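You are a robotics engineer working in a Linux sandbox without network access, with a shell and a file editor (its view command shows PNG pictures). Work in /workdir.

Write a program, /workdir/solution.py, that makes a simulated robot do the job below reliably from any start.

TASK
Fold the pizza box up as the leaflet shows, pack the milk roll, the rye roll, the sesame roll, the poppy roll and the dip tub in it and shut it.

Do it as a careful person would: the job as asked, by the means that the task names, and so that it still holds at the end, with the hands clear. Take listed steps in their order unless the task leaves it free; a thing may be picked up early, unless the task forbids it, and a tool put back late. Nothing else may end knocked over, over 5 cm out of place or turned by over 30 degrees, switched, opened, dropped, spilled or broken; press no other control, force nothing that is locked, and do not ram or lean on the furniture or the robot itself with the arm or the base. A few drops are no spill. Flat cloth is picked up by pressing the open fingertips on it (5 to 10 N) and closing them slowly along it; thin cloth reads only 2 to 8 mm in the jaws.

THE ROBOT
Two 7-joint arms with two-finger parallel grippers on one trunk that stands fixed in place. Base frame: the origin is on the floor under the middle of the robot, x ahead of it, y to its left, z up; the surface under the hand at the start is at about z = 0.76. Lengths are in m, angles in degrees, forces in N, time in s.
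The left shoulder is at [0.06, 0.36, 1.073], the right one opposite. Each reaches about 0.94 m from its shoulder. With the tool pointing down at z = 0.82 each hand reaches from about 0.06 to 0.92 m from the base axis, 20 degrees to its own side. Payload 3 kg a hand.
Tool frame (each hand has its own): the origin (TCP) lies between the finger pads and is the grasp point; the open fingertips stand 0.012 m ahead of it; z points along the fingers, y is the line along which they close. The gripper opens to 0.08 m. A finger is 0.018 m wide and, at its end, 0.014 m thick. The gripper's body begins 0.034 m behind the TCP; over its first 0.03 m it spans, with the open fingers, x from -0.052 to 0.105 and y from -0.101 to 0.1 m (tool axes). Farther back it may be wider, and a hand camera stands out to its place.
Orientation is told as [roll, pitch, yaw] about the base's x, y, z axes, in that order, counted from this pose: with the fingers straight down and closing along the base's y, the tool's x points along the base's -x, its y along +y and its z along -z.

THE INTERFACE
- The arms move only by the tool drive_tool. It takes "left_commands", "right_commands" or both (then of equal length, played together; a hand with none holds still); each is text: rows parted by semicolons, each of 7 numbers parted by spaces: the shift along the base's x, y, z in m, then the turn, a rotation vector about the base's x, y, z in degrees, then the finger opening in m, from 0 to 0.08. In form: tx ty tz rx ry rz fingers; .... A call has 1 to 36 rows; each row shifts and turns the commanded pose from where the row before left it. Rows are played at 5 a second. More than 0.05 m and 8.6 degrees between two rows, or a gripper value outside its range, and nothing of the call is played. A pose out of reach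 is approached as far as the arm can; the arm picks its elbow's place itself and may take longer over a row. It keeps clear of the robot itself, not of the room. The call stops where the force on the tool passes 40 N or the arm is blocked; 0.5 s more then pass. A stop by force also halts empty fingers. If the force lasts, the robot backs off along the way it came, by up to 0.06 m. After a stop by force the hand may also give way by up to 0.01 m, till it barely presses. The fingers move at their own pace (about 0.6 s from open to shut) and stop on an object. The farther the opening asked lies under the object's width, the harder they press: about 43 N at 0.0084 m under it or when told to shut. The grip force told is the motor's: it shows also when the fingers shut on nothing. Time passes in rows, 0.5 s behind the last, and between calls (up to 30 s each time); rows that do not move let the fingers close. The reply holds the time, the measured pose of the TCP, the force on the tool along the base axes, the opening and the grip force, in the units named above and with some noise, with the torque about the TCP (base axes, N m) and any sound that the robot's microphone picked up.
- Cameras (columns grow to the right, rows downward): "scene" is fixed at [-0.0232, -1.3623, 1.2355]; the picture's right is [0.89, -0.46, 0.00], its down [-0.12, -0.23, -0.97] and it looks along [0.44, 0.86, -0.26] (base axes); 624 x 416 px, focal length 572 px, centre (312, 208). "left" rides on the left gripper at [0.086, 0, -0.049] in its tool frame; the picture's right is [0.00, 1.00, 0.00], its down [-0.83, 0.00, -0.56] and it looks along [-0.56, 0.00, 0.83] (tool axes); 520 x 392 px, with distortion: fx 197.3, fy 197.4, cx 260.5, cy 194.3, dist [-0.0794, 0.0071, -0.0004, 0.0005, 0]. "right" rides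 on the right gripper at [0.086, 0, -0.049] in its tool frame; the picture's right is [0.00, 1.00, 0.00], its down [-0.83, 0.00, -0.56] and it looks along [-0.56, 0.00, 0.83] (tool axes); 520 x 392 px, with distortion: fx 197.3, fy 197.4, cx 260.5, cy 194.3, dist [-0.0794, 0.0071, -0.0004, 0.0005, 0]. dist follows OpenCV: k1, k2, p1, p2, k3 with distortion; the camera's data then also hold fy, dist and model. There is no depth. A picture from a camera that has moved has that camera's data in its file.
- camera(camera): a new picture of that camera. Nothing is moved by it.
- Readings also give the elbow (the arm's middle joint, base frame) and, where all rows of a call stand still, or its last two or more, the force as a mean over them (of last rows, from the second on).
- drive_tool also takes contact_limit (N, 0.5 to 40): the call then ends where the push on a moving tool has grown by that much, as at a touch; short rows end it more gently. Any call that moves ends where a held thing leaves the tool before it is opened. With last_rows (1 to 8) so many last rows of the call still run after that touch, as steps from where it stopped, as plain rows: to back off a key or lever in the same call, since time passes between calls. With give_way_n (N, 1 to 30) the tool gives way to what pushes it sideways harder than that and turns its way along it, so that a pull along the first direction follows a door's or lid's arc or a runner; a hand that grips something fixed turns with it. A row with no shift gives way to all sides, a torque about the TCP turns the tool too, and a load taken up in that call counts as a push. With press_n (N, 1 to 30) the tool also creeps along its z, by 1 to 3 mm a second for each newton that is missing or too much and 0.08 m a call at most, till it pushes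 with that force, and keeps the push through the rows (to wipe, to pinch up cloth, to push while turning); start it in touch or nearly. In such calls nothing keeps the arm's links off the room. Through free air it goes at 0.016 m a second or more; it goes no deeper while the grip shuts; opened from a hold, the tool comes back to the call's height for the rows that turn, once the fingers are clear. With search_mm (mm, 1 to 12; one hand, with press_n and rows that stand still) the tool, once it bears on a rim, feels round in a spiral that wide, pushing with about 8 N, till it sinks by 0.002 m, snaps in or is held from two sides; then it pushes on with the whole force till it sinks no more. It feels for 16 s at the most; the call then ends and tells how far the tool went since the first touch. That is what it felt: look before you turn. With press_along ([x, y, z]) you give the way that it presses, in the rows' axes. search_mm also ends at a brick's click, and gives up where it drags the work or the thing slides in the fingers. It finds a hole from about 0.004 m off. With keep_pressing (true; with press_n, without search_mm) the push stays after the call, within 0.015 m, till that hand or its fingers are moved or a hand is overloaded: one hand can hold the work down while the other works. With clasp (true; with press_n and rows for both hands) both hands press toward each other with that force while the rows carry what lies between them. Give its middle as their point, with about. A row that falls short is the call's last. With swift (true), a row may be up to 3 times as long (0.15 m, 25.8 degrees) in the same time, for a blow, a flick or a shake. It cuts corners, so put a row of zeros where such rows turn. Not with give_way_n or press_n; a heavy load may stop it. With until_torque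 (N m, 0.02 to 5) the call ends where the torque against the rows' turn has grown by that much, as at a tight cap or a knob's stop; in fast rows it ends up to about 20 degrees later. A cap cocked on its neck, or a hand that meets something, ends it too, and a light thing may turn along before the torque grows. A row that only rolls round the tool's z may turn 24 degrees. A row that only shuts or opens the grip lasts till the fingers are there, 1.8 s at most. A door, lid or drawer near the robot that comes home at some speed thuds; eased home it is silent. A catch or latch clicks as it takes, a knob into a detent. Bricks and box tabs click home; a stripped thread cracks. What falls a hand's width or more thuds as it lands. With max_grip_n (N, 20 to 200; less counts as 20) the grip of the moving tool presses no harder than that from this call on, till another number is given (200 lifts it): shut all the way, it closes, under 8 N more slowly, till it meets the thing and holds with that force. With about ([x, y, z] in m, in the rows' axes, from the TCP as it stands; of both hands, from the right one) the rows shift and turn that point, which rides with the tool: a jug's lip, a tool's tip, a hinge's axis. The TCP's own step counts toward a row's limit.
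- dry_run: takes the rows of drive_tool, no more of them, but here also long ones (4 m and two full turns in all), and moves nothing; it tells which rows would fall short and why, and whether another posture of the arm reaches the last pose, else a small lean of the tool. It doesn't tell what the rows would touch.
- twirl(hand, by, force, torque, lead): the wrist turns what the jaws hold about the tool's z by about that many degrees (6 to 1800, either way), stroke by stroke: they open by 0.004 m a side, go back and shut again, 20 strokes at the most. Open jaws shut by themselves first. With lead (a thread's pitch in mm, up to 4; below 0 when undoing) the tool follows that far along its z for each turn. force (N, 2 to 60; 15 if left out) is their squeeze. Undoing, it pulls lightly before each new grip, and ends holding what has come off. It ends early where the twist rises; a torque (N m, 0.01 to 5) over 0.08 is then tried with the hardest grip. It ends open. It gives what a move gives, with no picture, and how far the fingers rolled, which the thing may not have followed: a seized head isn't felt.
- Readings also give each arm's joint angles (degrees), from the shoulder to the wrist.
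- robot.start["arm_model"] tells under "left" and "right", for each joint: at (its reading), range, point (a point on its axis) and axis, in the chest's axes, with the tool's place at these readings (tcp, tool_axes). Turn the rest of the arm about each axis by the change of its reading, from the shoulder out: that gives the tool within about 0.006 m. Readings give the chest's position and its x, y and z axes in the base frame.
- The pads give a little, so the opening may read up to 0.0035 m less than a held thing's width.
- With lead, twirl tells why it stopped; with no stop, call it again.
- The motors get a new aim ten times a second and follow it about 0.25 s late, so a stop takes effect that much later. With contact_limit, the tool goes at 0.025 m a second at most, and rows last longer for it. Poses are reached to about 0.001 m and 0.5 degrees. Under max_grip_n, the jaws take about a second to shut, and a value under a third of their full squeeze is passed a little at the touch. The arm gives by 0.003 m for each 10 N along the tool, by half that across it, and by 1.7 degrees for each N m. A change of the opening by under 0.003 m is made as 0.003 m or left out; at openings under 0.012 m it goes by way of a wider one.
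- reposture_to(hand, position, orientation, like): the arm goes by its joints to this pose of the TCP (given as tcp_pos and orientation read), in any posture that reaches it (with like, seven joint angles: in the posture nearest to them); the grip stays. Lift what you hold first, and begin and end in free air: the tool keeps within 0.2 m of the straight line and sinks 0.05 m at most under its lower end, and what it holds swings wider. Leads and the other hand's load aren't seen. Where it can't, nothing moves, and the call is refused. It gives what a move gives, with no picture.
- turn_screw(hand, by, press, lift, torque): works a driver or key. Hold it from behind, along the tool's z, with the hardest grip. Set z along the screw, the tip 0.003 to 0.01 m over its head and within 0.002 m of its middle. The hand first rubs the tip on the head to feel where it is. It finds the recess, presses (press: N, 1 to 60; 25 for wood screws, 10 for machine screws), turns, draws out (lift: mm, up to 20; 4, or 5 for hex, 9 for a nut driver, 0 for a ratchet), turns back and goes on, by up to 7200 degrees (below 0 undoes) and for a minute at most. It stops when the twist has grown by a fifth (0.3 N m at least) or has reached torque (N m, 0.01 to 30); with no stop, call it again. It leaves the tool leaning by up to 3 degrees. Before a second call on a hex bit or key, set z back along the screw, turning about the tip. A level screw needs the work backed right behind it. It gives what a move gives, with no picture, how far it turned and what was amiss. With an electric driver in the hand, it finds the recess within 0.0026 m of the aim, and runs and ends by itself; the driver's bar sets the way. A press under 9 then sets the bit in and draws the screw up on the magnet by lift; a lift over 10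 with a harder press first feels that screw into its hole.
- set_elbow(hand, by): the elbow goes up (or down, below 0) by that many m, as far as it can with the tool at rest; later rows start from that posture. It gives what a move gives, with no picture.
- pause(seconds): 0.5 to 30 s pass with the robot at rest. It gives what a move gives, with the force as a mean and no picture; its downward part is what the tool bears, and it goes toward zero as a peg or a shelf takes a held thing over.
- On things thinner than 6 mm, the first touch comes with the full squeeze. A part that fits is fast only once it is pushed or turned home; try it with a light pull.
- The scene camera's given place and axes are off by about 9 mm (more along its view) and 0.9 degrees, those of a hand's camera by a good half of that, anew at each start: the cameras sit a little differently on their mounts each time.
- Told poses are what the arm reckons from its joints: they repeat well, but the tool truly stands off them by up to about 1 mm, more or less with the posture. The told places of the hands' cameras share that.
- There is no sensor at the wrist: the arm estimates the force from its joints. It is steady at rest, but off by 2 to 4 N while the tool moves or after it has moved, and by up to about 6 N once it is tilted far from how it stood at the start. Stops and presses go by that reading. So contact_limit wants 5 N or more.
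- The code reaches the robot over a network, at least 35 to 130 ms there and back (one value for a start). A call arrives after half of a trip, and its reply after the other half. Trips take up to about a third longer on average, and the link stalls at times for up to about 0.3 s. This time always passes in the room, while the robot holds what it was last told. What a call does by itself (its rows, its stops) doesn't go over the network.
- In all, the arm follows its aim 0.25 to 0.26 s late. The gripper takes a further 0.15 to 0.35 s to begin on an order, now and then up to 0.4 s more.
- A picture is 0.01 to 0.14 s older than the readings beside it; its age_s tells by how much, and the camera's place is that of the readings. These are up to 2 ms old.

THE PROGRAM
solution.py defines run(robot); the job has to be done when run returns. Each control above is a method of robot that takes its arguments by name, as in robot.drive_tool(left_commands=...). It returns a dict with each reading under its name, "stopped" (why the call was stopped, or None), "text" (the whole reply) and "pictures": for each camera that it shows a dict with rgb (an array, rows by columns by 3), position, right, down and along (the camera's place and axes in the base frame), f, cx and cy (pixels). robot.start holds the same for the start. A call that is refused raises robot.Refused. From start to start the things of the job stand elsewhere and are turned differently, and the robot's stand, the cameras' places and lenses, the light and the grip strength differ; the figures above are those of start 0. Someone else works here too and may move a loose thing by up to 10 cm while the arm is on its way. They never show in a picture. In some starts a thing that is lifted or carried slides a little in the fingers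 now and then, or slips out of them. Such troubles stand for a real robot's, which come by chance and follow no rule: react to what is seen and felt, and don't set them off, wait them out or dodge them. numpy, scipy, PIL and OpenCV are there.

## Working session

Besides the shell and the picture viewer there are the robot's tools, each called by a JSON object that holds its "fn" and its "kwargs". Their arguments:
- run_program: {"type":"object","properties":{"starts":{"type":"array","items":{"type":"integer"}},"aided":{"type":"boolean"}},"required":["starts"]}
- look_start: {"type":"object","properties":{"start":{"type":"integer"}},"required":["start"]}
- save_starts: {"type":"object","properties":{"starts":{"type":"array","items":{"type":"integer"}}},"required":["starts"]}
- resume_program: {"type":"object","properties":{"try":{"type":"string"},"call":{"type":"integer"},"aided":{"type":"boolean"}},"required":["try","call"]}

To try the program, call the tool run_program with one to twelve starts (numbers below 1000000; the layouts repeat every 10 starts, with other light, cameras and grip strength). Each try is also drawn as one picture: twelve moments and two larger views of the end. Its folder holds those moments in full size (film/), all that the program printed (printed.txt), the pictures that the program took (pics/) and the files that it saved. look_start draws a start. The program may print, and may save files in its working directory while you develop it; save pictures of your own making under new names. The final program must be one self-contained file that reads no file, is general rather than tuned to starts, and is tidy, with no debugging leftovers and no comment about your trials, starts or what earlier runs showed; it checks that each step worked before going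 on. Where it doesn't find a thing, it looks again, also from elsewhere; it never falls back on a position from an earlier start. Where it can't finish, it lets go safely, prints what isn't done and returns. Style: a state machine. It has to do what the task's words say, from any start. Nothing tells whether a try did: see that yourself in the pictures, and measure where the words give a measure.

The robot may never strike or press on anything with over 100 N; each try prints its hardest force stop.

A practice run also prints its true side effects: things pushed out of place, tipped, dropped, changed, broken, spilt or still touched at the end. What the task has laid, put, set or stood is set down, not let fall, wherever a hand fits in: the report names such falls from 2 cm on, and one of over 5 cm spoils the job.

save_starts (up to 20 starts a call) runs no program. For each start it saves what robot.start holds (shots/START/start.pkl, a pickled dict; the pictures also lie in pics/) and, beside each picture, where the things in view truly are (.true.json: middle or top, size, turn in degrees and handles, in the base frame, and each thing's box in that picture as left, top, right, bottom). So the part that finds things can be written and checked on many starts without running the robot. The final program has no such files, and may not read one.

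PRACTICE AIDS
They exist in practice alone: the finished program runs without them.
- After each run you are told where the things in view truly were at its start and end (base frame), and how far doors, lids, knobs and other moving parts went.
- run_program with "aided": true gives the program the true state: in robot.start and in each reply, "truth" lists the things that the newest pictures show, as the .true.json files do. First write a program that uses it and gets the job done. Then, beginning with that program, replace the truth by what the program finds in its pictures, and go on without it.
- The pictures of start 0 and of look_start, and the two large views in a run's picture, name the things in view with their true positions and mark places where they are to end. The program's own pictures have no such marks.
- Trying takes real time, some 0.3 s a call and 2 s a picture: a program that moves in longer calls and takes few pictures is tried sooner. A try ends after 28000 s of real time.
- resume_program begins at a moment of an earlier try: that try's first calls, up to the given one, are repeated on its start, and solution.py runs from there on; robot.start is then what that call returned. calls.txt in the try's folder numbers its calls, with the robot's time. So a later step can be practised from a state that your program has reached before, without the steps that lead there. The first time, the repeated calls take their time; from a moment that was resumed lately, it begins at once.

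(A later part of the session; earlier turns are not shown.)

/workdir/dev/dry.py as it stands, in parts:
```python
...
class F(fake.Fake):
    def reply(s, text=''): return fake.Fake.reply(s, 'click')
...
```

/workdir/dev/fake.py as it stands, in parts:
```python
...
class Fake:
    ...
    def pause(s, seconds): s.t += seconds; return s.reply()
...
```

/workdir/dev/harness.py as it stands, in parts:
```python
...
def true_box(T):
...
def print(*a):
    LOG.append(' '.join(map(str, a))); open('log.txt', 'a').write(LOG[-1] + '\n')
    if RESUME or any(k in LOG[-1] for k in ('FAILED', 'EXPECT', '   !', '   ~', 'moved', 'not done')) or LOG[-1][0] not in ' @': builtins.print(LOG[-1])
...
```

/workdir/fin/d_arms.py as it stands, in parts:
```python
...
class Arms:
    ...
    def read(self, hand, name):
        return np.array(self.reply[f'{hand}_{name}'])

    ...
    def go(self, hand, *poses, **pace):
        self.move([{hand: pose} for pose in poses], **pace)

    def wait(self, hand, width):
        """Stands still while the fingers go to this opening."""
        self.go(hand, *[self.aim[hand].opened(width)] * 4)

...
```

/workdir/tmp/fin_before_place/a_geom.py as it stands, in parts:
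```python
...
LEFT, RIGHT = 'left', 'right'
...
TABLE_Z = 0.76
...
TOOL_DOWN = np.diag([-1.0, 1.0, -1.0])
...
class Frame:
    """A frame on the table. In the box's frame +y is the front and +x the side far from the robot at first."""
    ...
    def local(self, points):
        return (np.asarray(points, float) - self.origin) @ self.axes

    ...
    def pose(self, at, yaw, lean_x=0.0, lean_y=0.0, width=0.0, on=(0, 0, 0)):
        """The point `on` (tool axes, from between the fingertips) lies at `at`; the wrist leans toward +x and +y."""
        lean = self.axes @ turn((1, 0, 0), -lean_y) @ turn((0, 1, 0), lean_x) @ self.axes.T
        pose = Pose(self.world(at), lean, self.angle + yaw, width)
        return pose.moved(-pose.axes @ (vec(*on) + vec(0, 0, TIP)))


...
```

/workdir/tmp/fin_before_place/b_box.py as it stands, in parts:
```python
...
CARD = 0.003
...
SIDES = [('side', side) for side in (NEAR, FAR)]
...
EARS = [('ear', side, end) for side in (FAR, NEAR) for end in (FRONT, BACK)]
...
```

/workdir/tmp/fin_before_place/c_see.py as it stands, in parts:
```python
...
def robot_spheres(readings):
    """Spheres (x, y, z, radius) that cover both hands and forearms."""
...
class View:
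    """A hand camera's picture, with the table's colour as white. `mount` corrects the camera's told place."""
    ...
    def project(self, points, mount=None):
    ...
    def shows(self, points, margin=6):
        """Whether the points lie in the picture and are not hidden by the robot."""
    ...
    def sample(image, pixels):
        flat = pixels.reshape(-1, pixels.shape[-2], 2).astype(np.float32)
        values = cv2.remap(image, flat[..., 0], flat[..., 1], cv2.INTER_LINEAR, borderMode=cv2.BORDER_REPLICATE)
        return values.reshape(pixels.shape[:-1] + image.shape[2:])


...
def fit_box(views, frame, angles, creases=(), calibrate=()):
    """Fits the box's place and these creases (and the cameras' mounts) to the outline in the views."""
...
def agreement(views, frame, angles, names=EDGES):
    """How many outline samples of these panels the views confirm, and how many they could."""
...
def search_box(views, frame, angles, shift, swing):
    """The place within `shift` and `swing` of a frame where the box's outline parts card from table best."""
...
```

```bash
cd /workdir; cat mk.py; cat dev/harness.py; ls runs/102_start2022 runs/102_start2022/film runs/102_start2022/pics runs/102_start2028 runs/102_start2028/pics; cat runs/102_start2022/printed.txt; cat dev/verify.py
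```

```text
"""mk.py [final] [RESUME=run@call] [STOP=state] [CHEAT=1] [SAVE=1] [VERBOSE=0] [RETRY=1]"""
import sys, glob, base64, subprocess
src = ''.join(open(f).read() for f in sorted(glob.glob('/workdir/fin/*.py')))
if 'final' not in sys.argv:
    o = dict(RESUME='', STOP='', CHEAT='0', SAVE='1', VERBOSE='1', RETRY='0', TRACE='0', EXP=''); o.update(a.split('=') for a in sys.argv[1:]); call = 0; blob = ''
    if o['RESUME']:
        run, call = o['RESUME'].split('@'); call = int(call)
        f = glob.glob('/workdir/runs/%s*/**/state%03d.pkl' % (run, call), recursive=True)[0]; blob = base64.b64encode(open(f, 'rb').read()).decode(); print('resume', f)
    src += '\n\nRESUME = %r\nCALL0 = %d\nSTOP = %r\n' % (blob, call, o['STOP']) + ''.join('%s = %s\n' % (k, o[k]) for k in ('CHEAT', 'SAVE', 'VERBOSE', 'RETRY', 'TRACE')) + open('/workdir/dev/harness.py').read()
if 'final' not in sys.argv and o['EXP']: src += open('/workdir/tmp/%s.py' % o['EXP']).read()
open('/workdir/solution.py', 'w').write(src)
subprocess.run([sys.executable, '-c', 'import solution'], cwd='/workdir')


# ================================================================ development harness
import pickle, base64, time, traceback
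TRUE_NAMES = {'right side': ('side', NEAR), 'left side': ('side', FAR), 'right lid wing': ('wing', NEAR), 'left lid wing': ('wing', FAR), 'lid flap': 'flap',
              'right front ear': ('ear', NEAR, FRONT), 'right back ear': ('ear', NEAR, BACK), 'left front ear': ('ear', FAR, FRONT), 'left back ear': ('ear', FAR, BACK)}
PIV = {'right side': (-.0915, 0), 'left side': (.0915, 0), 'front wall': (0, .0965), 'back wall': (0, -.0965)}
def short(k):
    return ''.join(w[0] for w in k.split()) if isinstance(k, str) and ' ' in k else k if isinstance(k, str) else k[0][0] + 'nf'[k[1] > 0] + ('BF'[k[2] > 0] if len(k) > 2 else '')
def true_box(T):
    T = {k.replace('pizza box ', ''): t for k, t in T.items()}
    bends = {TRUE_NAMES.get(k, k): t['now'] for k, t in T.items() if 'now' in t}
    t = T.get('pizza box')
    if not t: return None, bends
    th = wrap(t['yaw'] - 180)
    A = np.array([(0, 0)] + [PIV[k] for k in PIV if k in T], float); B = np.array([t['centre'][:2]] + [T[k]['pivot'][:2] for k in PIV if k in T]); a, c = A - A.mean(0), B - B.mean(0)
    if len(A) > 2: th = 0.4 * th + 0.6 * np.degrees(np.arctan2((a[:, 0] * c[:, 1] - a[:, 1] * c[:, 0]).sum(), (a * c).sum()))
    return Frame(*(B.mean(0) - turn((0, 0, 1), th)[:2, :2] @ A.mean(0)), th), bends
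class Spy:
    def __init__(s, robot): s.r, s.T, s.n, s.start, s.Refused = robot, {}, CALL0, robot.start, robot.Refused; s.felt = []; s.hand = LEFT
    def __getattr__(s, name):
        def call(**kw):
            try: r = getattr(s.r, name)(**kw); s.n += 1
            except s.Refused as e: print('   ! refused', s.n, s.job.state, name, kw.get('hand'), str(e)[:100], [s.job.arms.reply[h + '_joint angles'] for h in HANDS]); raise
            if name == 'camera': s.T.update({t['name']: t for t in r.get('truth', [])})
            else: s.T = {}
            if name == 'pause': s.felt.append('%.1f/%.1f' % (r[s.hand + '_gripper_width'] * 1000, r[s.hand + '_finger_force']))
            if r.get('stopped'): print('   -' if 'left the tool' in r['stopped'] and s.job.state in ('grasp', 'exp', 'inner_wall', 'square_wings') else '   !', s.n, s.job.state, r['stopped'][:90])
            for l in r['text'].split('\n'):
                if 'out of reach' in l: print('   !', s.n, l[:200])
                if l.startswith('heard') and 'click' not in l: print('   ~', s.n, l[:80])
            return r
        return call
_squeeze = Arms.squeeze
def squeeze(self, hand):
    self.robot.felt = []; self.robot.hand = hand; r = _squeeze(self, hand)
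    print('   feel %.1f %.1f/%.1f' % (self.aim[hand].width * 1000, self.read(hand, 'gripper_width') * 1000, self.read(hand, 'finger_force')), *self.robot.felt, '= %.2f' % r); return r
Arms.squeeze = squeeze
class Dev(Job):
    def view(self, hand):
        v = Job.view(self, hand)
        if SAVE and hand == LEFT and self.state in ('survey_goods', 'find_good', 'grasp', 'stow', 'tuck_flap'):
            pickle.dump({'view': (v.hand, v.picture, v.spheres, v.mount.copy()), 'true': {k: t for k, t in self.robot.T.items() if k in GOODS}, 'box': self.box and vars(self.box), 'edge': self.edge, 'state': self.state, 'good': self.good, 'packed': list(self.packed), 'hand': (self.arms.aim[LEFT].p, self.arms.aim[LEFT].yaw)}, open('goods%03d.pkl' % self.robot.n, 'wb'))
        return v
    def calibrate(self, hand, views): self.logged(lambda: Job.calibrate(self, hand, views), views, [], True)
    def locate(self, views): self.logged(lambda: Job.locate(self, views), views, self.creases)
    def logged(self, call, views, creases, calibrate=False):
        before = (self.box, dict(self.bends)); error = None
        try: call()
        except Failed as e: error = e
        F, bends = true_box(self.robot.T); ag = '%d/%d' % agreement(views, self.box, self.bends)
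        if SAVE: pickle.dump({'views': [(v.hand, v.picture, v.spheres, v.mount.copy()) for v in views], 'before': (vars(before[0]), before[1]), 'creases': list(creases), 'true': F and vars(F), 'bends': bends, 'state': self.state}, open('look%03d.pkl' % self.robot.n, 'wb'))
        if F:
            e = F.local(self.box.origin) * 1000
            print('   look %d (%.3f %.3f %.1f) err %.1f %.1f %.1f %s |' % (self.robot.n, F.x, F.y, F.angle, e[0], e[1], self.box.angle - F.angle, ag), ' '.join('%s %.0f/%s' % (short(k), self.bends.get(k, 0), '%.0f' % bends[k] if k in bends else '?') for k in creases))
            if CHEAT == 1 and not calibrate: self.box = F; self.bends.update(bends); error = None
        else: print('   look %d (%.3f %.3f %.1f) %s |' % (self.robot.n, self.box.x, self.box.y, self.box.angle, ag), ' '.join('%s %.0f' % (short(k), self.bends.get(k, 0)) for k in creases))
        if error: raise error
    def sight(self, pose, reach):
        old = dict(self.goods); R = Job.sight(self, pose, reach); found = self.goods[self.good] if R else None
        if self.state == 'stow':
            if R: print('   ! stayed behind', self.robot.n, self.good)
            return R
        t = self.robot.T.get(self.good); true = t and Good(*t['centre'][:2], t['yaw'], round(t['foot_top_z'][0] - TABLE_Z, 4))
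        if true and self.good in old and self.state == 'grasp' and np.linalg.norm(true.origin - old[self.good].origin) > 0.02: print('   moved', self.good, np.round((true.origin - old[self.good].origin)[:2] * 1000), true.floor, 'hand z', round(self.arms.aim[LEFT].p[2] - 0.772, 3))
        if true: print('   see', self.robot.n, self.good, found and '%s yaw %.0f floor %.3f/%.3f' % (np.round((found.origin - true.origin)[:2] * 1000), wrap(4 * (found.angle - true.angle)) / 4, found.floor, true.floor), 'lies %s tilt %.0f' % (np.round((self.box.local(true.origin)[:2] - SPOTS[self.good][:2]) * 1000), t['tilt']) if abs(self.box.local(true.origin)[1]) < .09 else '')
        else: print('   see', self.robot.n, self.good, bool(found), len(self.goods))
        return R
    def peek(self, tag, cameras=('scene', LEFT)):
        if not VERBOSE: return
        if self.state == 'stow':
            self.view(LEFT); t = self.robot.T.get(self.good); a = self.arms.aim[LEFT]
            return print('   peek', self.robot.n, tag, t and np.round(a.axes.T @ (t['centre'] - a.p) * 1000), t and t['tilt'], self.arms.read(LEFT, 'gripper_width'), self.arms.read(LEFT, 'finger_force'))
        for c in cameras: self.robot.camera(camera=c)
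        F, b = true_box(self.robot.T); print('   peek', self.robot.n, tag, F and np.round(self.box.local(F.origin)[:2] * 1000), F and round(F.angle - self.box.angle, 1), ' '.join('%s %.0f' % (short(k), b[k]) for k in (['back wall', 'lid', 'flap'] + WINGS if self.locked else self.creases) if k in b), np.round(self.arms.read(LEFT, 'contact_force')), np.round(self.arms.read(RIGHT, 'contact_force')))
    def step(self, state):
        self.state = state.__name__
        pickle.dump({'state': self.state, 'job': {k: v for k, v in vars(self).items() if k not in ('robot', 'arms', 'box', 'goods')}, 'goods': {k: (g.x, g.y, g.angle, g.floor) for k, g in self.goods.items()}, 'grips': self.arms.grips, 'box': self.box and (self.box.x, self.box.y, self.box.angle),
                     'aim': {h: (p.p, p.lean, p.yaw, p.width) for h, p in self.arms.aim.items()}, 'holds': self.arms.holds, 'reply': {k: v for k, v in self.arms.reply.items() if k not in ('pictures', 'truth')}}, open('state%03d.pkl' % self.robot.n, 'wb'))
        print('@%d %s' % (self.robot.n, self.state))
        if self.state == STOP: return None
        try: return state(self)
        except Failed as e:
            if RETRY: raise
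            print('   FAILED', e); return None
STATES = 'survey survey_goods place_blank start_far_side near_side far_side back_ears front_ears square_sides front_wall inner_wall lock_tabs back_wall flap wings square_wings turn_back find_good grasp stow raise_lid tuck_flap press_lid'.split()
def _wrap(name):
    def state(self): return self.step(getattr(Job, name))
    state.__name__ = name; setattr(Dev, name, state)
for _name in STATES: _wrap(_name)
import builtins
LOG = []
def print(*a):
    LOG.append(' '.join(map(str, a))); open('log.txt', 'a').write(LOG[-1] + '\n')
    if RESUME or any(k in LOG[-1] for k in ('FAILED', 'EXPECT', '   !', '   ~', 'moved', 'not done')) or LOG[-1][0] not in ' @': builtins.print(LOG[-1])
def run(robot):
    spy = Spy(robot)
    if RESUME:
        S = pickle.loads(base64.b64decode(RESUME)); spy.start = S['reply']; job = Dev(spy); vars(job).update(S['job']); job.box = S['box'] and Frame(*S['box'])
        job.arms.aim = {h: Pose(*p) for h, p in S['aim'].items()}; job.arms.holds = S['holds']; job.arms.grips = S.get('grips', set()); job.goods = {k: Good(*g) for k, g in S.get('goods', {}).items()}; state = getattr(job, S['state'])
    else: job = Dev(spy); state = job.survey
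    spy.job = job
    if TRACE:
        play = job.arms.play
        def traced(hands, path):
            done = 0
            if len(path) < 12: return play(hands, path)
            for i in range(0, len(path), TRACE):
                done += play(hands, path[i:i + TRACE])
                if job.arms.reply['stopped']: break
                job.peek('%s %d/%d w %.4f %.4f' % (''.join(h[0] for h in hands), done, len(path), *[job.arms.read(h, 'gripper_width') for h in HANDS]), ('scene', hands[0]))
            return done
        job.arms.play = traced
    if 'exp' in globals(): job.state = 'exp'; return exp(job)
    job.work(state)
runs/102_start2022:
calls.txt
film
film.png
pics
printed.txt
solution.py

runs/102_start2022/film:
00_0s.png
01_25s.png
02_55s.png
03_75s.png
04_102s.png
05_134s.png
06_168s.png
07_218s.png
08_278s.png
09_329s.png
10_413s.png
11_492s.png

runs/102_start2022/pics:
000_left.json
000_left.png
000_right.json
000_right.png
000_scene.json
000_scene.png
003_right.json
003_right.png
006_right.json
006_right.png
008_right.json
008_right.png
011_right.json
011_right.png
015_right.json
015_right.png
017_right.json
017_right.png
019_left.json
019_left.png
028_right.json
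028_right.png
036_right.json
036_right.png
040_right.json
040_right.png
042_left.json
042_left.png
045_left.json
045_left.png
047_left.json
047_left.png
066_left.json
066_left.png
067_right.json
067_right.png
093_left.json
093_left.png
094_right.json
094_right.png
117_right.json
117_right.png
129_left.json
129_left.png
130_right.json
130_right.png
155_right.json
155_right.png
166_left.json
166_left.png
167_right.json
167_right.png
184_left.json
184_left.png
194_left.json
194_left.png
195_right.json
195_right.png
208_left.json
208_left.png
223_left.json
223_left.png
224_right.json
224_right.png
241_left.json
241_left.png
242_right.json
242_right.png
260_left.json
260_left.png
261_right.json
261_right.png

runs/102_start2028:
calls.txt
film
film.png
pics
printed.txt
solution.py

runs/102_start2028/pics:
000_left.json
000_left.png
000_right.json
000_right.png
000_scene.json
000_scene.png
003_right.json
003_right.png
006_right.json
006_right.png
008_right.json
008_right.png
011_right.json
011_right.png
015_right.json
015_right.png
017_right.json
017_right.png
021_right.json
021_right.png
023_right.json
023_right.png
026_right.json
026_right.png
028_right.json
028_right.png
032_right.json
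032_right.png
034_right.json
034_right.png
038_right.json
038_right.png
040_right.json
040_right.png
043_right.json
043_right.png
045_right.json
045_right.png
049_right.json
049_right.png
051_right.json
051_right.png
055_right.json
055_right.png
057_right.json
057_right.png
060_right.json
060_right.png
062_right.json
062_right.png
066_right.json
066_right.png
068_right.json
068_right.png
inner_wall: stopped in row 5 (right hand): the force on the tool passed its limit at 40 N (the readings are from after the stop)
inner_wall: stopped in row 6 (left hand): the force on the tool passed its limit at 42 N (the readings are from after the stop)
inner_wall: stopped in row 7 (left hand): the force on the tool passed its limit at 48 N (the readings are from after the stop)
inner_wall: stopped in row 7 (left hand): the force on the tool passed its limit at 45 N (the readings are from after the stop)
Not done: folding the box, packing the milk roll, packing the rye roll, packing the sesame roll, packing the poppy roll, packing the dip tub, shutting the box
"""verify.py RUN: for each start the last look into the open box, and the last two views of the shut box."""
import sys, glob
from PIL import Image, ImageDraw
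runs = sorted(glob.glob(f'/workdir/runs/{sys.argv[1]}_start*'))
W, H = 260, 196
sheet = Image.new('RGB', (W * 6, H * ((len(runs) + 1) // 2)))
for i, run in enumerate(runs):
    pics = sorted(glob.glob(run + '/pics/*.png'), key=lambda p: int(p.split('/')[-1].split('_')[0]))
    for k, (p, crop) in enumerate(((pics[-6], (130, 90, 390, 286)), (pics[-2], (100, 60, 420, 301)), (pics[-1], (100, 60, 420, 301)))):
        im = Image.open(p).crop(crop).resize((W, H)); ImageDraw.Draw(im).text((3, 3), run.split('start')[1] + ' ' + p.split('/')[-1], fill='yellow')
        sheet.paste(im, ((i % 2 * 3 + k) * W, i // 2 * H))
sheet.save('/workdir/tmp/v.png')
```

```bash
cd /workdir; sed -n 165,265p runs/102_start2022/calls.txt | cut -c1-220; cat cat.py
```

```text
165 346.1 s drive_tool
166 347.1 s drive_tool
167 348.4 s drive_tool
168 355.1 s drive_tool
169 355.9 s drive_tool
170 358.2 s drive_tool
171 362.1 s reposture_to
172 364.1 s drive_tool
173 364.1 s camera
174 369.2 s drive_tool
175 372.6 s drive_tool
176 376.9 s drive_tool
177 380.5 s drive_tool
178 382.4 s drive_tool
179 384.3 s drive_tool
180 385.2 s drive_tool
181 386.8 s drive_tool
182 387.8 s drive_tool
183 390.9 s drive_tool
184 392.9 s reposture_to
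185 393.7 s reposture_to
186 393.7 s camera
187 393.8 s camera
188 401.2 s drive_tool
189 403.4 s drive_tool
190 404.4 s drive_tool
191 405.1 s drive_tool
192 409.6 s drive_tool
193 413.0 s drive_tool
194 417.4 s drive_tool
195 419.2 s drive_tool
196 420.7 s drive_tool
197 421.5 s drive_tool
198 423.1 s drive_tool
199 424.0 s drive_tool
200 427.2 s drive_tool
201 428.1 s reposture_to
202 428.9 s reposture_to
203 429.0 s camera
204 429.1 s camera
205 434.8 s drive_tool
206 436.9 s drive_tool
207 437.9 s drive_tool
208 438.6 s drive_tool
209 443.4 s drive_tool
210 446.8 s drive_tool
211 451.2 s drive_tool
212 453.0 s drive_tool
213 454.6 s drive_tool
214 455.3 s drive_tool
215 456.9 s drive_tool
216 457.9 s drive_tool
217 461.1 s drive_tool
218 461.9 s reposture_to
219 462.8 s reposture_to
220 462.8 s camera
221 462.9 s camera
222 468.5 s drive_tool
223 470.7 s drive_tool
224 471.7 s drive_tool
225 472.4 s drive_tool
226 477.2 s drive_tool
227 480.6 s drive_tool
228 485.0 s drive_tool
229 486.8 s drive_tool
230 488.3 s drive_tool
231 489.1 s drive_tool
232 490.7 s drive_tool
233 491.6 s drive_tool
import sys,glob,cv2,numpy as np
# cat.py RUN name[:x0,y0,x1,y1] ... -> tmp/v.png
d=sorted(glob.glob('/workdir/runs/%s*'%sys.argv[1]))[-1]; ims=[]
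for a in sys.argv[2:]:
    n,*c=a.split(':'); f=(glob.glob(d+'/pics/'+n+'*.png')+glob.glob(d+'/'+n+'*.png'))[0]; im=cv2.imread(f)
    if c: x0,y0,x1,y1=map(int,c[0].split(',')); im=im[y0:y1,x0:x1]
    ims.append(cv2.resize(im,None,fx=392/im.shape[0],fy=392/im.shape[0],interpolation=cv2.INTER_CUBIC)[:392])
rows=[np.hstack(ims[i:i+3]) for i in range(0,len(ims),3)]; W=max(r.shape[1] for r in rows)
cv2.imwrite('/workdir/tmp/v.png',np.vstack([np.pad(r,((0,0),(0,W-r.shape[1]),(0,0))) for r in rows]))
```

```bash
cd /workdir; python cat.py 102_start2028 003_right 006_right 008_right 011_right 015_right 017_right
```

```text
(no output)
```

View /workdir/tmp/v.png

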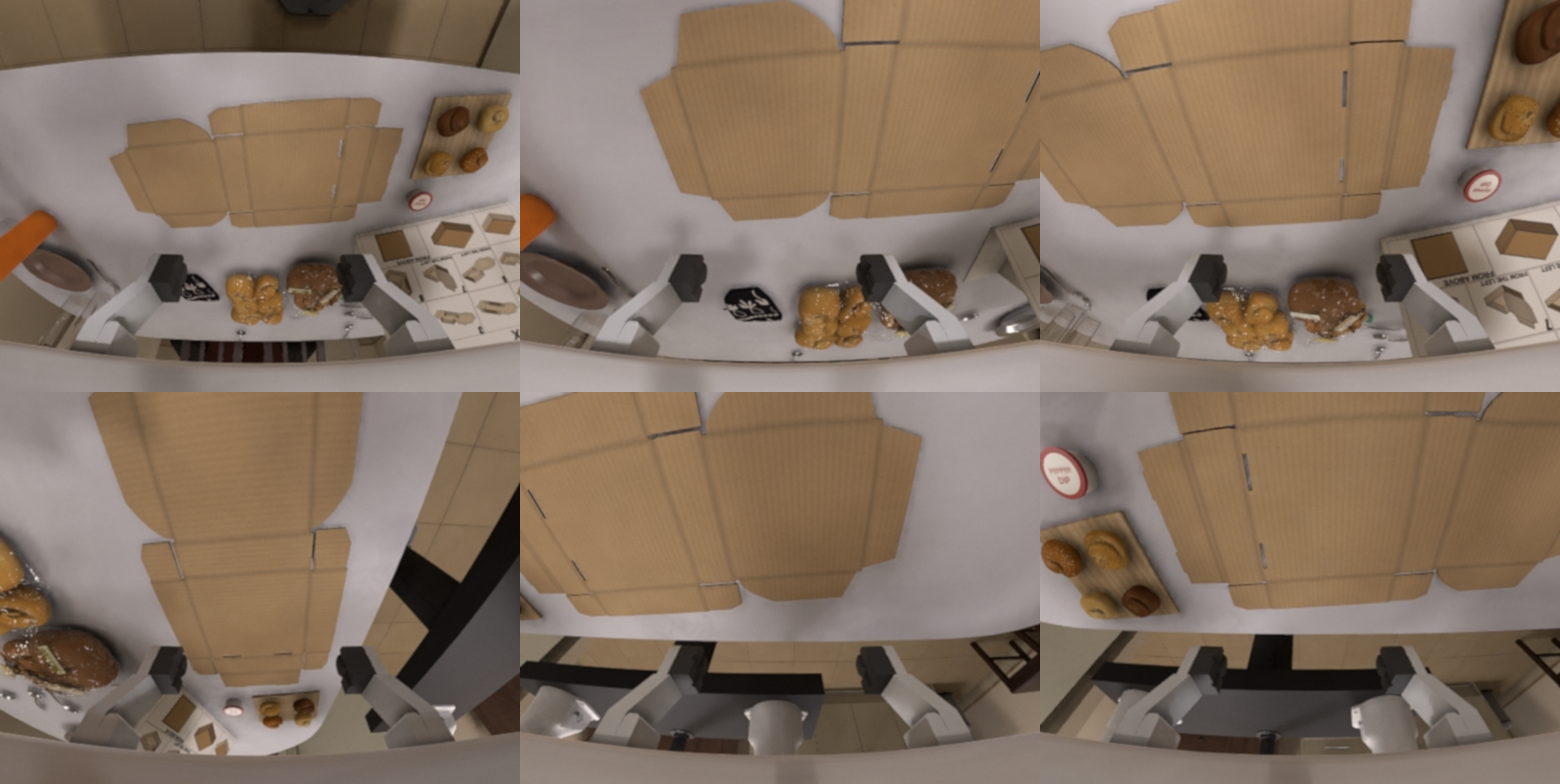

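```bash
cd /workdir; cat runs/102_start2028/pics/003_right.json; ls dev tmp | head -120; sed -n 1,22p runs/102_start2028/calls.txt
```

```text
{"position": [0.4149, -0.2203, 1.1207], "right": [-0.0007, 1.0, 0.0001], "down": [0.8277, 0.0006, 0.5612], "along": [0.5612, 0.0004, -0.8277], "f": 197.3, "cx": 260.5, "cy": 194.3, "fy": 197.4, "dist": [-0.0794, 0.0071, -0.0004, 0.0005, 0], "model": "radial", "age_s": 0.039}dev:
dry.py
dry_stubs.py
e1.py
e2.py
e3.py
e4.py
e5.py
e6.py
e7.py
e8.py
fake.py
grid.py
harness.py
kin.py
lib0.py
lib1.py
model.py
old_steps3.txt
old_steps4.txt
r1.py
r2.py
steps1.py
steps2.py
steps3.py
steps4.py
tl.py
verify.py

tmp:
a.png
a.txt
b.png
b.txt
c.png
d1.txt
d2.txt
e.py
e1.py
ed.py
fin_0430
fin_before_place
ft.py
g0.py
g1.py
g2.py
g3.py
g4.py
g5.py
g6.py
gv.py
k0.py
k1.py
leaf.png
newgoods.py
o.txt
ped.png
ped2.png
s21.py
s22.py
s23.py
s24.py
s25.py
solution_v1.py
solution_v2.py
sw.py
t1.py
t2.py
t3.py
t4.py
t5.py
v.png
v1.py
v10.py
v11.py
v2.py
v3.py
v4.py
v5.py
v6.py
v8.py
v9.py
vt.py
x1.py
x10.py
x11.py
x12.py
x13.py
x14.py
x15.py
x2.py
x3.py
x5.py
x6.py
x7.py
1 1.2 s drive_tool
2 2.7 s drive_tool
3 2.8 s camera
4 6.0 s drive_tool
5 6.0 s camera
6 8.3 s drive_tool
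7 8.4 s camera
8 11.5 s drive_tool
9 11.6 s camera
10 14.6 s reposture_to
11 17.7 s drive_tool
12 17.8 s camera
13 20.1 s drive_tool
14 20.1 s camera
15 21.3 s drive_tool
16 26.6 s drive_tool
17 26.7 s camera
18 29.9 s drive_tool
19 29.9 s camera
20 32.2 s drive_tool
21 32.3 s camera
22 35.4 s drive_tool
```

```bash
cd /workdir; cat > tmp/edge.py <<'EOF'
import sys, glob, json, re, numpy as np
from PIL import Image
src=''.join(open(f).read() for f in sorted(glob.glob('/workdir/fin/*.py')))
exec(src)
EDGE={0:.4,1:.4,2:.35,3:.4,4:.4,5:.5,6:.35,7:.4,8:.4,9:.5}
def load(run):
    pics=sorted(glob.glob(run+'/pics/*_right.png'))[1:7]
    mount=np.zeros(6); views=[]
    for p in pics:
        d=json.load(open(p[:-3]+'json')); d['rgb']=np.array(Image.open(p).convert('RGB'))
        for k in ('position','right','down','along'): d[k]=np.array(d[k])
        y=d['right']; # tool axes from camera axes
        z=-0.56*d['down']+0.83*d['along']; z/=np.linalg.norm(z); x=np.cross(y,z); A=np.column_stack([x,y,z])
        tcp=d['position']-A@np.array([.086,0,-.049])
        R={'right_tcp_pos':tcp,'right_gripper_width':.08,'right_orientation':Rotation.from_matrix(A@TOOL_DOWN).as_euler('xyz',degrees=True),'right_elbow':[.25,-.5,1.35],
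           'left_tcp_pos':[.46,.2,1.112],'left_gripper_width':.08,'left_orientation':[0,0,0],'left_elbow':[.07,.35,1.4]}
        views.append(View(RIGHT,d,robot_spheres(R),mount,0.0))
    box=fit_box(views[:1],search_box(views[:1],Frame(.6,-.22,0),{},.3,90),{},calibrate=[RIGHT])[0]
    box=fit_box(views,box,{},calibrate=[RIGHT])[0]
    return views,box
if __name__=='__main__':
    views,box=load('/workdir/runs/102_start2028')
    print(box.x,box.y,box.angle,views[0].mount,agreement(views,box,{}))
    xs=np.arange(0.2,box.x,0.001)
    for view in views:
        out=[]
        for y in box.y+np.arange(-.35,.2,.02):
            points = np.column_stack([xs, np.full((len(xs), 2), (y, TABLE_Z))])
            blue, shown = view.sample(view.rgb, view.project(points))[:, 2], view.shows(points)
            rise = (blue[12:] - blue[:-12]) * (blue[12:] > 2.2 * blue[:-12]) * shown[12:] * shown[:-12]
            i = rise.argmax()
            if rise[i]>0: out.append('%.3f(%.2f %.2f)'%(xs[i + np.argmax(blue[i:] > blue[i] + rise[i] / 2)],blue[i],blue[i+12]))
            elif shown[194] and shown[206]: out.append('-(%.2f %.2f)'%(blue[194],blue[206]))
        print(*out);print()
EOF
python tmp/edge.py
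```

```text
0.6141275240301932 -0.14887119094681198 4.662802148147728 [-0.00085352  0.00148633 -0.00324614 -0.01077194  0.00652909 -0.00167706] (np.int64(1038), np.int64(1052))
0.400(0.40 0.87) -(0.40 0.86) 0.400(0.35 0.88) 0.400(0.30 0.88) 0.400(0.31 0.92) 0.400(0.31 0.95) 0.400(0.31 1.00) 0.400(0.31 1.02) 0.400(0.31 1.02) 0.400(0.33 1.00) 0.400(0.29 0.97) 0.400(0.28 0.98) 0.400(0.27 0.99) 0.400(0.22 1.01) 0.400(0.17 1.01) 0.400(0.17 1.00) 0.400(0.20 1.00) 0.400(0.19 0.97) 0.400(0.20 0.98) 0.400(0.20 0.98) 0.400(0.21 0.98) 0.400(0.21 0.99) 0.400(0.24 1.00) 0.400(0.25 1.04) 0.400(0.31 1.04) 0.400(0.40 1.01) 0.400(0.41 1.00) 0.400(0.40 0.98)



0.510(0.24 0.55)

-(0.55 0.92) -(0.54 0.93) -(0.53 0.95) -(0.53 0.98) 0.271(0.07 0.54) 0.272(0.08 0.55) 0.272(0.07 0.52) 0.271(0.07 0.53) 0.400(0.09 1.05) 0.400(0.08 1.08) 0.400(0.09 1.07) 0.399(0.11 1.10) 0.373(0.12 0.54) 0.349(0.13 0.55) 0.325(0.13 0.55) 0.300(0.12 0.51) 0.276(0.10 0.55) 0.272(0.09 0.55) 0.272(0.10 0.55) 0.272(0.10 0.56) 0.272(0.10 0.53) 0.272(0.09 0.52) 0.272(0.11 0.49)

0.224(0.17 0.37) 0.292(0.09 0.56) 0.292(0.08 0.54) 0.292(0.07 0.52) 0.292(0.07 0.50) 0.293(0.08 0.50) 0.292(0.08 0.51) 0.293(0.09 0.55) 0.293(0.12 0.58) 0.293(0.10 0.57) 0.293(0.10 0.57) 0.293(0.11 0.58) -(0.58 1.07) -(0.60 1.10) -(0.60 1.14) -(0.60 1.15) -(0.58 1.15) -(0.58 1.13) 0.292(0.10 0.56) 0.292(0.11 0.53) 0.292(0.11 0.57) 0.292(0.10 0.53)

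-(0.46 0.85) -(0.46 0.85) -(0.48 0.88) -(0.51 0.91) -(0.51 0.93) -(0.52 0.97) -(0.51 1.02) -(0.52 1.04) -(0.52 1.03) 0.288(0.10 0.57) 0.288(0.10 0.56) 0.288(0.08 0.55) 0.289(0.12 0.56) 0.288(0.09 0.53) 0.288(0.09 0.56) 0.288(0.09 0.54) 0.400(0.21 1.05) 0.400(0.09 1.10) 0.400(0.11 1.14) 0.400(0.16 1.17) 0.358(0.19 0.51) 0.292(0.14 0.54)
```

```bash
cd /workdir; ls shots | wc -l; python cat.py 102_start2022 166_left 167_right 184_left 194_left 195_right 208_left 223_left 224_right 241_left
```

```text
40
```

View /workdir/tmp/v.png

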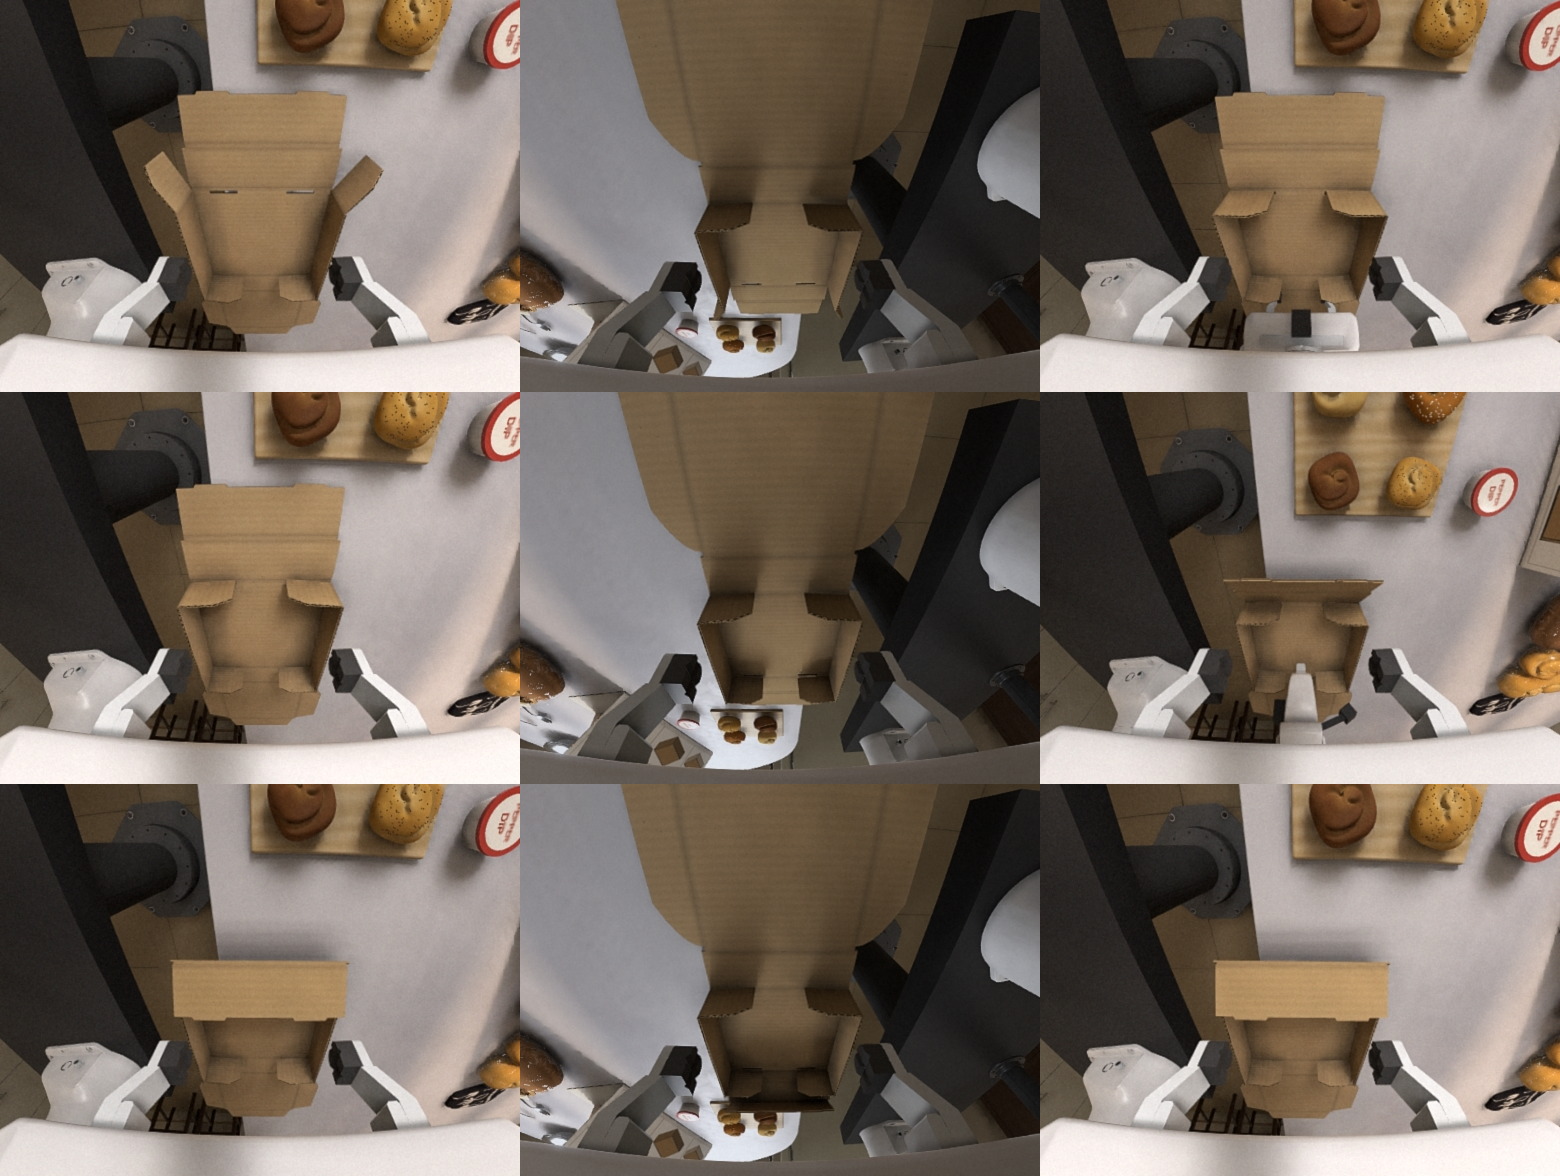

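```bash
cd /workdir; cat > solution.py <<'EOF'
import numpy as np
def run(robot):
    print(robot.start['text'][:1500])
    for c in ('scene','left','right'):
        r=robot.camera(camera=c)
        for t in r.get('truth',[]):
            if 'pizza' in t['name'] and c=='scene': print(t['name'], t.get('now'), t.get('centre'), t.get('yaw'), t.get('tilt'))
EOF
python - <<'EOF'
import re
for run in ('102_start2022','100_start2002','102_start2020'):
    L=[l.split() for l in open(f'/workdir/runs/{run}/calls.txt')]
    cams=[i for i,l in enumerate(L) if l[3]=='camera']
    # the single camera after a single reposture_to
    for i in cams:
        if L[i-1][3]=='drive_tool' and L[i-2][3]=='reposture_to' and L[i+1][3]!='camera' and i>100:
            print(run,L[i][0],[(L[k][0],round(float(L[k][1])-float(L[k-1][1]),1)) for k in range(i+1,i+14)]);break
EOF
```

```text
102_start2022 173 [('174', 5.1), ('175', 3.4), ('176', 4.3), ('177', 3.6), ('178', 1.9), ('179', 1.9), ('180', 0.9), ('181', 1.6), ('182', 1.0), ('183', 3.1), ('184', 2.0), ('185', 0.8), ('186', 0.0)]
100_start2002 172 [('173', 4.8), ('174', 3.4), ('175', 4.4), ('176', 3.6), ('177', 2.8), ('178', 1.4), ('179', 1.6), ('180', 2.2), ('181', 2.2), ('182', 1.2), ('183', 1.6), ('184', 1.6), ('185', 1.6)]
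102_start2020 169 [('170', 5.2), ('171', 4.2), ('172', 4.3), ('173', 3.6), ('174', 2.2), ('175', 1.3), ('176', 1.6), ('177', 2.1), ('178', 1.6), ('179', 1.1), ('180', 2.0), ('181', 0.9), ('182', 1.0)]
```

{"fn": "resume_program", "kwargs": {"try": "102_start2022", "call": 177, "aided": true}}

```text
start 2022: the program ran to its end; ended at 381 s after 3 calls; force stops 0; side effects: roll box is still touched; roll box inner is still touched; roll box lid is still touched; picture: runs/103_start2022/film.png
truly, at the start (base frame, m): pizza box middle [0.549, -0.22, 0.761], turned -157.0 degrees; milk roll middle [0.437, 0.172, 0.782], turned -90.0 degrees; pizza box inside top [0.55, -0.221, 0.763], turned -157.0 degrees; rye roll middle [0.437, 0.088, 0.781], turned -65.0 degrees; sesame roll middle [0.523, 0.172, 0.781], turned -40.0 degrees; poppy roll middle [0.523, 0.088, 0.781], turned -15.0 degrees; dip tub middle [0.62, 0.086, 0.773], turned -82.0 degrees; pizza box leaflet middle [0.78, 0.21, 0.893], turned -75.0 degrees; pizza box front wall middle [0.501, -0.107, 0.761], turned to -0.0 degrees (shut 90.0, open 0.0); pizza box wall top middle [0.489, -0.079, 0.761], turned to -0.0 degrees (shut 90.0, open 0.0); pizza box right front ear middle [0.392, -0.154, 0.761], turned to -0.0 degrees (shut 90.0, open 0.0); pizza box inner wall middle [0.477, -0.052, 0.761], turned to -0.0 degrees (shut 90.0, open 0.0); pizza box right side middle [0.441, -0.266, 0.761], turned to 0.0 degrees (shut 90.0, open 0.0); pizza box left front ear middle [0.609, -0.061, 0.761], turned to -0.0 degrees (shut 90.0, open 0.0); pizza box left side middle [0.658, -0.173, 0.761], turned to 0.0 degrees (shut 90.0, open 0.0); pizza box back wall middle [0.598, -0.333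, 0.761], turned to -0.0 degrees (shut 90.0, open 0.0)
truly, at the end (base frame, m): pizza box middle [0.402, -0.181, 0.761], turned 179.0 degrees; pizza box inside top [0.402, -0.183, 0.763], turned 179.0 degrees; rye roll middle [0.437, 0.088, 0.781], turned -65.0 degrees; sesame roll middle [0.523, 0.172, 0.781], turned -40.0 degrees; poppy roll middle [0.523, 0.088, 0.781], turned -15.0 degrees; dip tub middle [0.62, 0.086, 0.773], turned -82.0 degrees; pizza box inner wall middle [0.403, -0.104, 0.792], turned to 51.1 degrees (shut 90.0, open 0.0); pizza box back wall middle [0.401, -0.304, 0.761], turned to 0.0 degrees (shut 90.0, open 0.0); pizza box front wall middle [0.404, -0.084, 0.788], turned to 88.6 degrees (shut 90.0, open 0.0); pizza box wall top middle [0.404, -0.087, 0.814], turned to 97.2 degrees (shut 90.0, open 0.0); pizza box left front ear middle [0.466, -0.088, 0.788], turned to 89.5 degrees (shut 90.0, open 0.0); pizza box left back ear middle [0.463, -0.277, 0.788], turned to 85.0 degrees (shut 90.0, open 0.0); pizza box right back ear middle [0.339, -0.276, 0.788], turned to 85.2 degrees (shut 90.0, open 0.0); pizza box lid middle [0.399, -0.422, 0.761], turned to 0.0 degrees (shut 90.0, open 0.0); pizza box left side middle [0.494, -0.182, 0.788], turned to 90.0 degrees (shut 90.0, open 0.0); pizza box right side middle [0.311, -0.18, 0.788], turned to 90.0 degrees (shut 90.0, open 0.0)
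truly, parts that move: pizza box front wall turns from 90 (shut) to 0 (open) degrees: -0 at the start, -0.3 to 88.6 on the way, 88.6 at the end; pizza box wall top turns from 90 (shut) to 0 (open) degrees: -0 at the start, -0 to 97.2 on the way, 97.2 at the end; pizza box right front ear turns from 90 (shut) to 0 (open) degrees: -0 at the start, -52.4 to 162.7 on the way, 89.5 at the end; pizza box inner wall turns from 90 (shut) to 0 (open) degrees: -0 at the start, -0 to 51.1 on the way, 51.1 at the end; pizza box right side turns from 90 (shut) to 0 (open) degrees: 0 at the start, 0 to 155.2 on the way, 90 at the end; pizza box left front ear turns from 90 (shut) to 0 (open) degrees: -0 at the start, -64.6 to 162.2 on the way, 89.5 at the end; pizza box left side turns from 90 (shut) to 0 (open) degrees: 0 at the start, -0.1 to 156.7 on the way, 90 at the end; pizza box back wall turns from 90 (shut) to 0 (open) degrees: -0 at the start, -0.1 to 9.2 on the way, 0 at the end
time_s: 380.5
left_tcp_pos: [0.4042, -0.0985, 0.7898]
left_orientation: [0.3, 0.1, 179.4]
left_contact_force: [1.3, 0.1, 5.0]
left_ft_torque: [-0.17, 0.13, -0.08]
left_gripper_width: 0.033
left_finger_force: 1.1
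left_joint angles: [-9.8, 65.2, 66.0, 115.2, -75.2, 58.9, -84.6]
left_elbow: [0.3691, 0.3368, 1.175]
right_tcp_pos: [0.4011, -0.303, 0.775]
right_orientation: [0.0, 0.3, 179.8]
right_contact_force: [2.7, -3.0, 23.7]
right_ft_torque: [0.23, 0.23, 0.07]
right_gripper_width: 0.0799
right_finger_force: 0.1
right_joint angles: [-82.4, 56.4, 69.6, 154.9, -92.3, 51.2, -112.7]
right_elbow: [0.1742, -0.626, 1.224]
left joints allow a turn about the tool's z of: [120.0, -280.0]
chest position: [-0.0006, 0.0, 1.0731]
chest axes: [[1.0, 0.0, 0.0004], [0.0, 1.0, -0.0002], [-0.0004, 0.0002, 1.0]]
pizza box None [0.402, -0.181, 0.761] 179.0 0
pizza box inside None None 179.0 None
pizza box inner wall 51.1 [0.403, -0.104, 0.792] None None
pizza box back wall 0.0 [0.401, -0.304, 0.761] None None
pizza box front wall 88.6 [0.404, -0.084, 0.788] None None
pizza box wall top 97.2 [0.404, -0.087, 0.814] None None
pizza box left front ear 89.5 [0.466, -0.088, 0.788] None None
pizza box right front ear 89.5 [0.341, -0.087, 0.788] None None
pizza box left back ear 85.0 [0.463, -0.277, 0.788] None None
pizza box right back ear 85.2 [0.339, -0.276, 0.788] None None
pizza box lid 0.0 [0.399, -0.422, 0.761] None None
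```

```bash
cd /workdir; cat > tmp/x20.py <<'EOF'

def show(job, tag):
    a=job.arms; job.robot.camera(camera='scene'); F,b=true_box(job.robot.T)
    builtins.print(tag, 'L',np.round(a.read(LEFT,'contact_force')),'R',np.round(a.read(RIGHT,'contact_force')),'w %.4f f %.0f'%(a.read(LEFT,'gripper_width'),a.read(LEFT,'finger_force')), 'tcp',np.round(job.box.local(a.read(LEFT,'tcp_pos'))*1000,1), F and np.round(job.box.local(F.origin)[:2]*1000,1), [b.get(k) for k in ('front wall','wall top','inner wall')], a.reply['stopped'] and a.reply['stopped'][:70], 'click' in a.reply['text'])
def setup(job):
    a=job.arms; job.edge=.35; job.goods_y=.086; job.box=Frame(.4033,-.181,-.6)
    a.aim[LEFT]=job.box.pose((0,.0825,.016),-180,width=.033)
    a.aim[RIGHT]=job.box.pose((0,-.122,CARD-.007),180,width=.08); a.holds.add(RIGHT)
    job.bends={'front wall':36,**{k:90 for k in SIDES},**{k:87 for k in EARS}}
def exp(job):
    setup(job); arms,box=job.arms,job.box
    def jaws(opening, height, y=None):
        return box.pose((0, y or 0.099 - opening / 2, height), -180, width=opening)
    show(job,'start')
    try: arms.go(LEFT, *[jaws(0.026, 0.016)] * 2, *[jaws(0.02, 0.016)] * 2, *[jaws(0, 0.016, y) for y in (0.09, 0.092, 0.093, 0.093)])
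    except Stopped as e: builtins.print(arms.reply['text'][:900])
    show(job,'end')
    arms.robot.pause(seconds=1); arms.wait(LEFT,0.0); show(job,'later')
EOF
python mk.py EXP=x20 SAVE=0
```

```text
(no output)
```

{"fn": "resume_program", "kwargs": {"try": "102_start2022", "call": 177, "aided": true}}

```text
start 2022: the program ran to its end; ended at 386 s after 6 calls; force stops 1, the hardest at 40 N; side effects: roll box front is still touched; roll box inner is still touched; roll box lid is still touched; picture: runs/104_start2022/film.png
truly, at the start (base frame, m): pizza box middle [0.549, -0.22, 0.761], turned -157.0 degrees; milk roll middle [0.437, 0.172, 0.782], turned -90.0 degrees; pizza box inside top [0.55, -0.221, 0.763], turned -157.0 degrees; rye roll middle [0.437, 0.088, 0.781], turned -65.0 degrees; sesame roll middle [0.523, 0.172, 0.781], turned -40.0 degrees; poppy roll middle [0.523, 0.088, 0.781], turned -15.0 degrees; dip tub middle [0.62, 0.086, 0.773], turned -82.0 degrees; pizza box leaflet middle [0.78, 0.21, 0.893], turned -75.0 degrees; pizza box front wall middle [0.501, -0.107, 0.761], turned to -0.0 degrees (shut 90.0, open 0.0); pizza box wall top middle [0.489, -0.079, 0.761], turned to -0.0 degrees (shut 90.0, open 0.0); pizza box right front ear middle [0.392, -0.154, 0.761], turned to -0.0 degrees (shut 90.0, open 0.0); pizza box inner wall middle [0.477, -0.052, 0.761], turned to -0.0 degrees (shut 90.0, open 0.0); pizza box right side middle [0.441, -0.266, 0.761], turned to 0.0 degrees (shut 90.0, open 0.0); pizza box left front ear middle [0.609, -0.061, 0.761], turned to -0.0 degrees (shut 90.0, open 0.0); pizza box left side middle [0.658, -0.173, 0.761], turned to 0.0 degrees (shut 90.0, open 0.0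); pizza box back wall middle [0.598, -0.333, 0.761], turned to -0.0 degrees (shut 90.0, open 0.0)
truly, at the end (base frame, m): pizza box middle [0.402, -0.182, 0.762], turned 179.0 degrees; pizza box inside top [0.402, -0.184, 0.763], turned 179.0 degrees; rye roll middle [0.437, 0.088, 0.781], turned -65.0 degrees; sesame roll middle [0.523, 0.172, 0.781], turned -40.0 degrees; poppy roll middle [0.523, 0.088, 0.781], turned -15.0 degrees; dip tub middle [0.62, 0.086, 0.773], turned -82.0 degrees; pizza box inner wall middle [0.403, -0.099, 0.791], turned to 86.2 degrees (shut 90.0, open 0.0); pizza box front wall middle [0.403, -0.086, 0.789], turned to 90.0 degrees (shut 90.0, open 0.0); pizza box back wall middle [0.4, -0.305, 0.762], turned to 0.4 degrees (shut 90.0, open 0.0); pizza box wall top middle [0.403, -0.089, 0.816], turned to 79.9 degrees (shut 90.0, open 0.0); pizza box left front ear middle [0.465, -0.09, 0.789], turned to 89.6 degrees (shut 90.0, open 0.0); pizza box left back ear middle [0.463, -0.279, 0.788], turned to 85.0 degrees (shut 90.0, open 0.0); pizza box right back ear middle [0.338, -0.277, 0.788], turned to 85.1 degrees (shut 90.0, open 0.0); pizza box lid middle [0.398, -0.423, 0.762], turned to -0.2 degrees (shut 90.0, open 0.0); pizza box left side middle [0.493, -0.183, 0.788], turned to 90.0 degrees (shut 90.0, open 0.0); pizza box right side middle [0.31, -0.181, 0.788], turned to 89.9 degrees (shut 90.0, open 0.0)
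truly, parts that move: pizza box front wall turns from 90 (shut) to 0 (open) degrees: -0 at the start, -0 to 90 on the way, 90 at the end; pizza box wall top turns from 90 (shut) to 0 (open) degrees: -0 at the start, -0 to 97.2 on the way, 79.9 at the end; pizza box right front ear turns from 90 (shut) to 0 (open) degrees: -0 at the start, -0 to 89.6 on the way, 89.6 at the end; pizza box inner wall turns from 90 (shut) to 0 (open) degrees: -0 at the start, -0 to 86.2 on the way, 86.2 at the end; pizza box right side turns from 90 (shut) to 0 (open) degrees: 0 at the start, 0 to 89.9 on the way, 89.9 at the end; pizza box left front ear turns from 90 (shut) to 0 (open) degrees: -0 at the start, -0 to 89.6 on the way, 89.6 at the end; pizza box left side turns from 90 (shut) to 0 (open) degrees: 0 at the start, 0 to 90 on the way, 90 at the end; pizza box back wall turns from 90 (shut) to 0 (open) degrees: -0 at the start, -0 to 0.5 on the way, 0.4 at the end
start L [1. 0. 5.] R [ 3. -3. 24.] w 0.0330 f 1 tcp [ 0.  82.5 29.8] [-0.9  0.4] [88.6, 97.2, 51.1] None False
   ! 2 exp stopped in row 5 (right hand): the force on the tool passed its limit at 40 N (the reading
time_s: 382.5
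left_tcp_pos: [0.4032, -0.0937, 0.79]
left_orientation: [1.1, -0.1, 179.1]
left_contact_force: [-1.4, 2.1, 3.2]
left_ft_torque: [-0.68, -0.03, -0.2]
left_gripper_width: 0.0209
left_finger_force: 32.4
left_joint angles: [-11.0, 64.9, 66.1, 116.6, -75.5, 57.7, -84.8]
left_elbow: [0.3691, 0.3429, 1.176]
right_tcp_pos: [0.4014, -0.3031, 0.7754]
right_orientation: [0.0, 0.2, -179.9]
right_contact_force: [2.3, -0.7, -0.2]
right_ft_torque: [0.07, 0.15, 0.21]
right_gripper_width: 0.0799
right_finger_force: 0.1
right_joint angles: [-82.3, 56.2, 69.7, 154.9, -92.1, 51.2, -113.0]
right_elbow: [0.1738, -0.626, 1.2249]
left joints allow a turn about the tool's z of: [120.0, -280.0]
chest position: [-0.0003, -0.0003, 1.0731]
chest axes: [[1.0, 0.0, 0.0001], [0.0, 1.0, 0.0001], [-0.0001, -0.0001, 1.0]]
stops so far: 1, the hardest at 40 N
stopped in row 5 (right hand): the force on the to
end L [-1.  2.  3.] R [ 2. -1. -0.] w 0.0209 f 32 tcp [-1.  87.3 30. ] [-1.4 -0.7] [88.8, 87.5, 76.2] stopped in row 5 (right hand): the force on the tool passed its limit  False
later L [-1.  4.  4.] R [ 2. -0. -1.] w 0.0180 f 33 tcp [-0.9 87.8 30. ] [-1.4 -1. ] [90.0, 80.0, 86.0] None False
```

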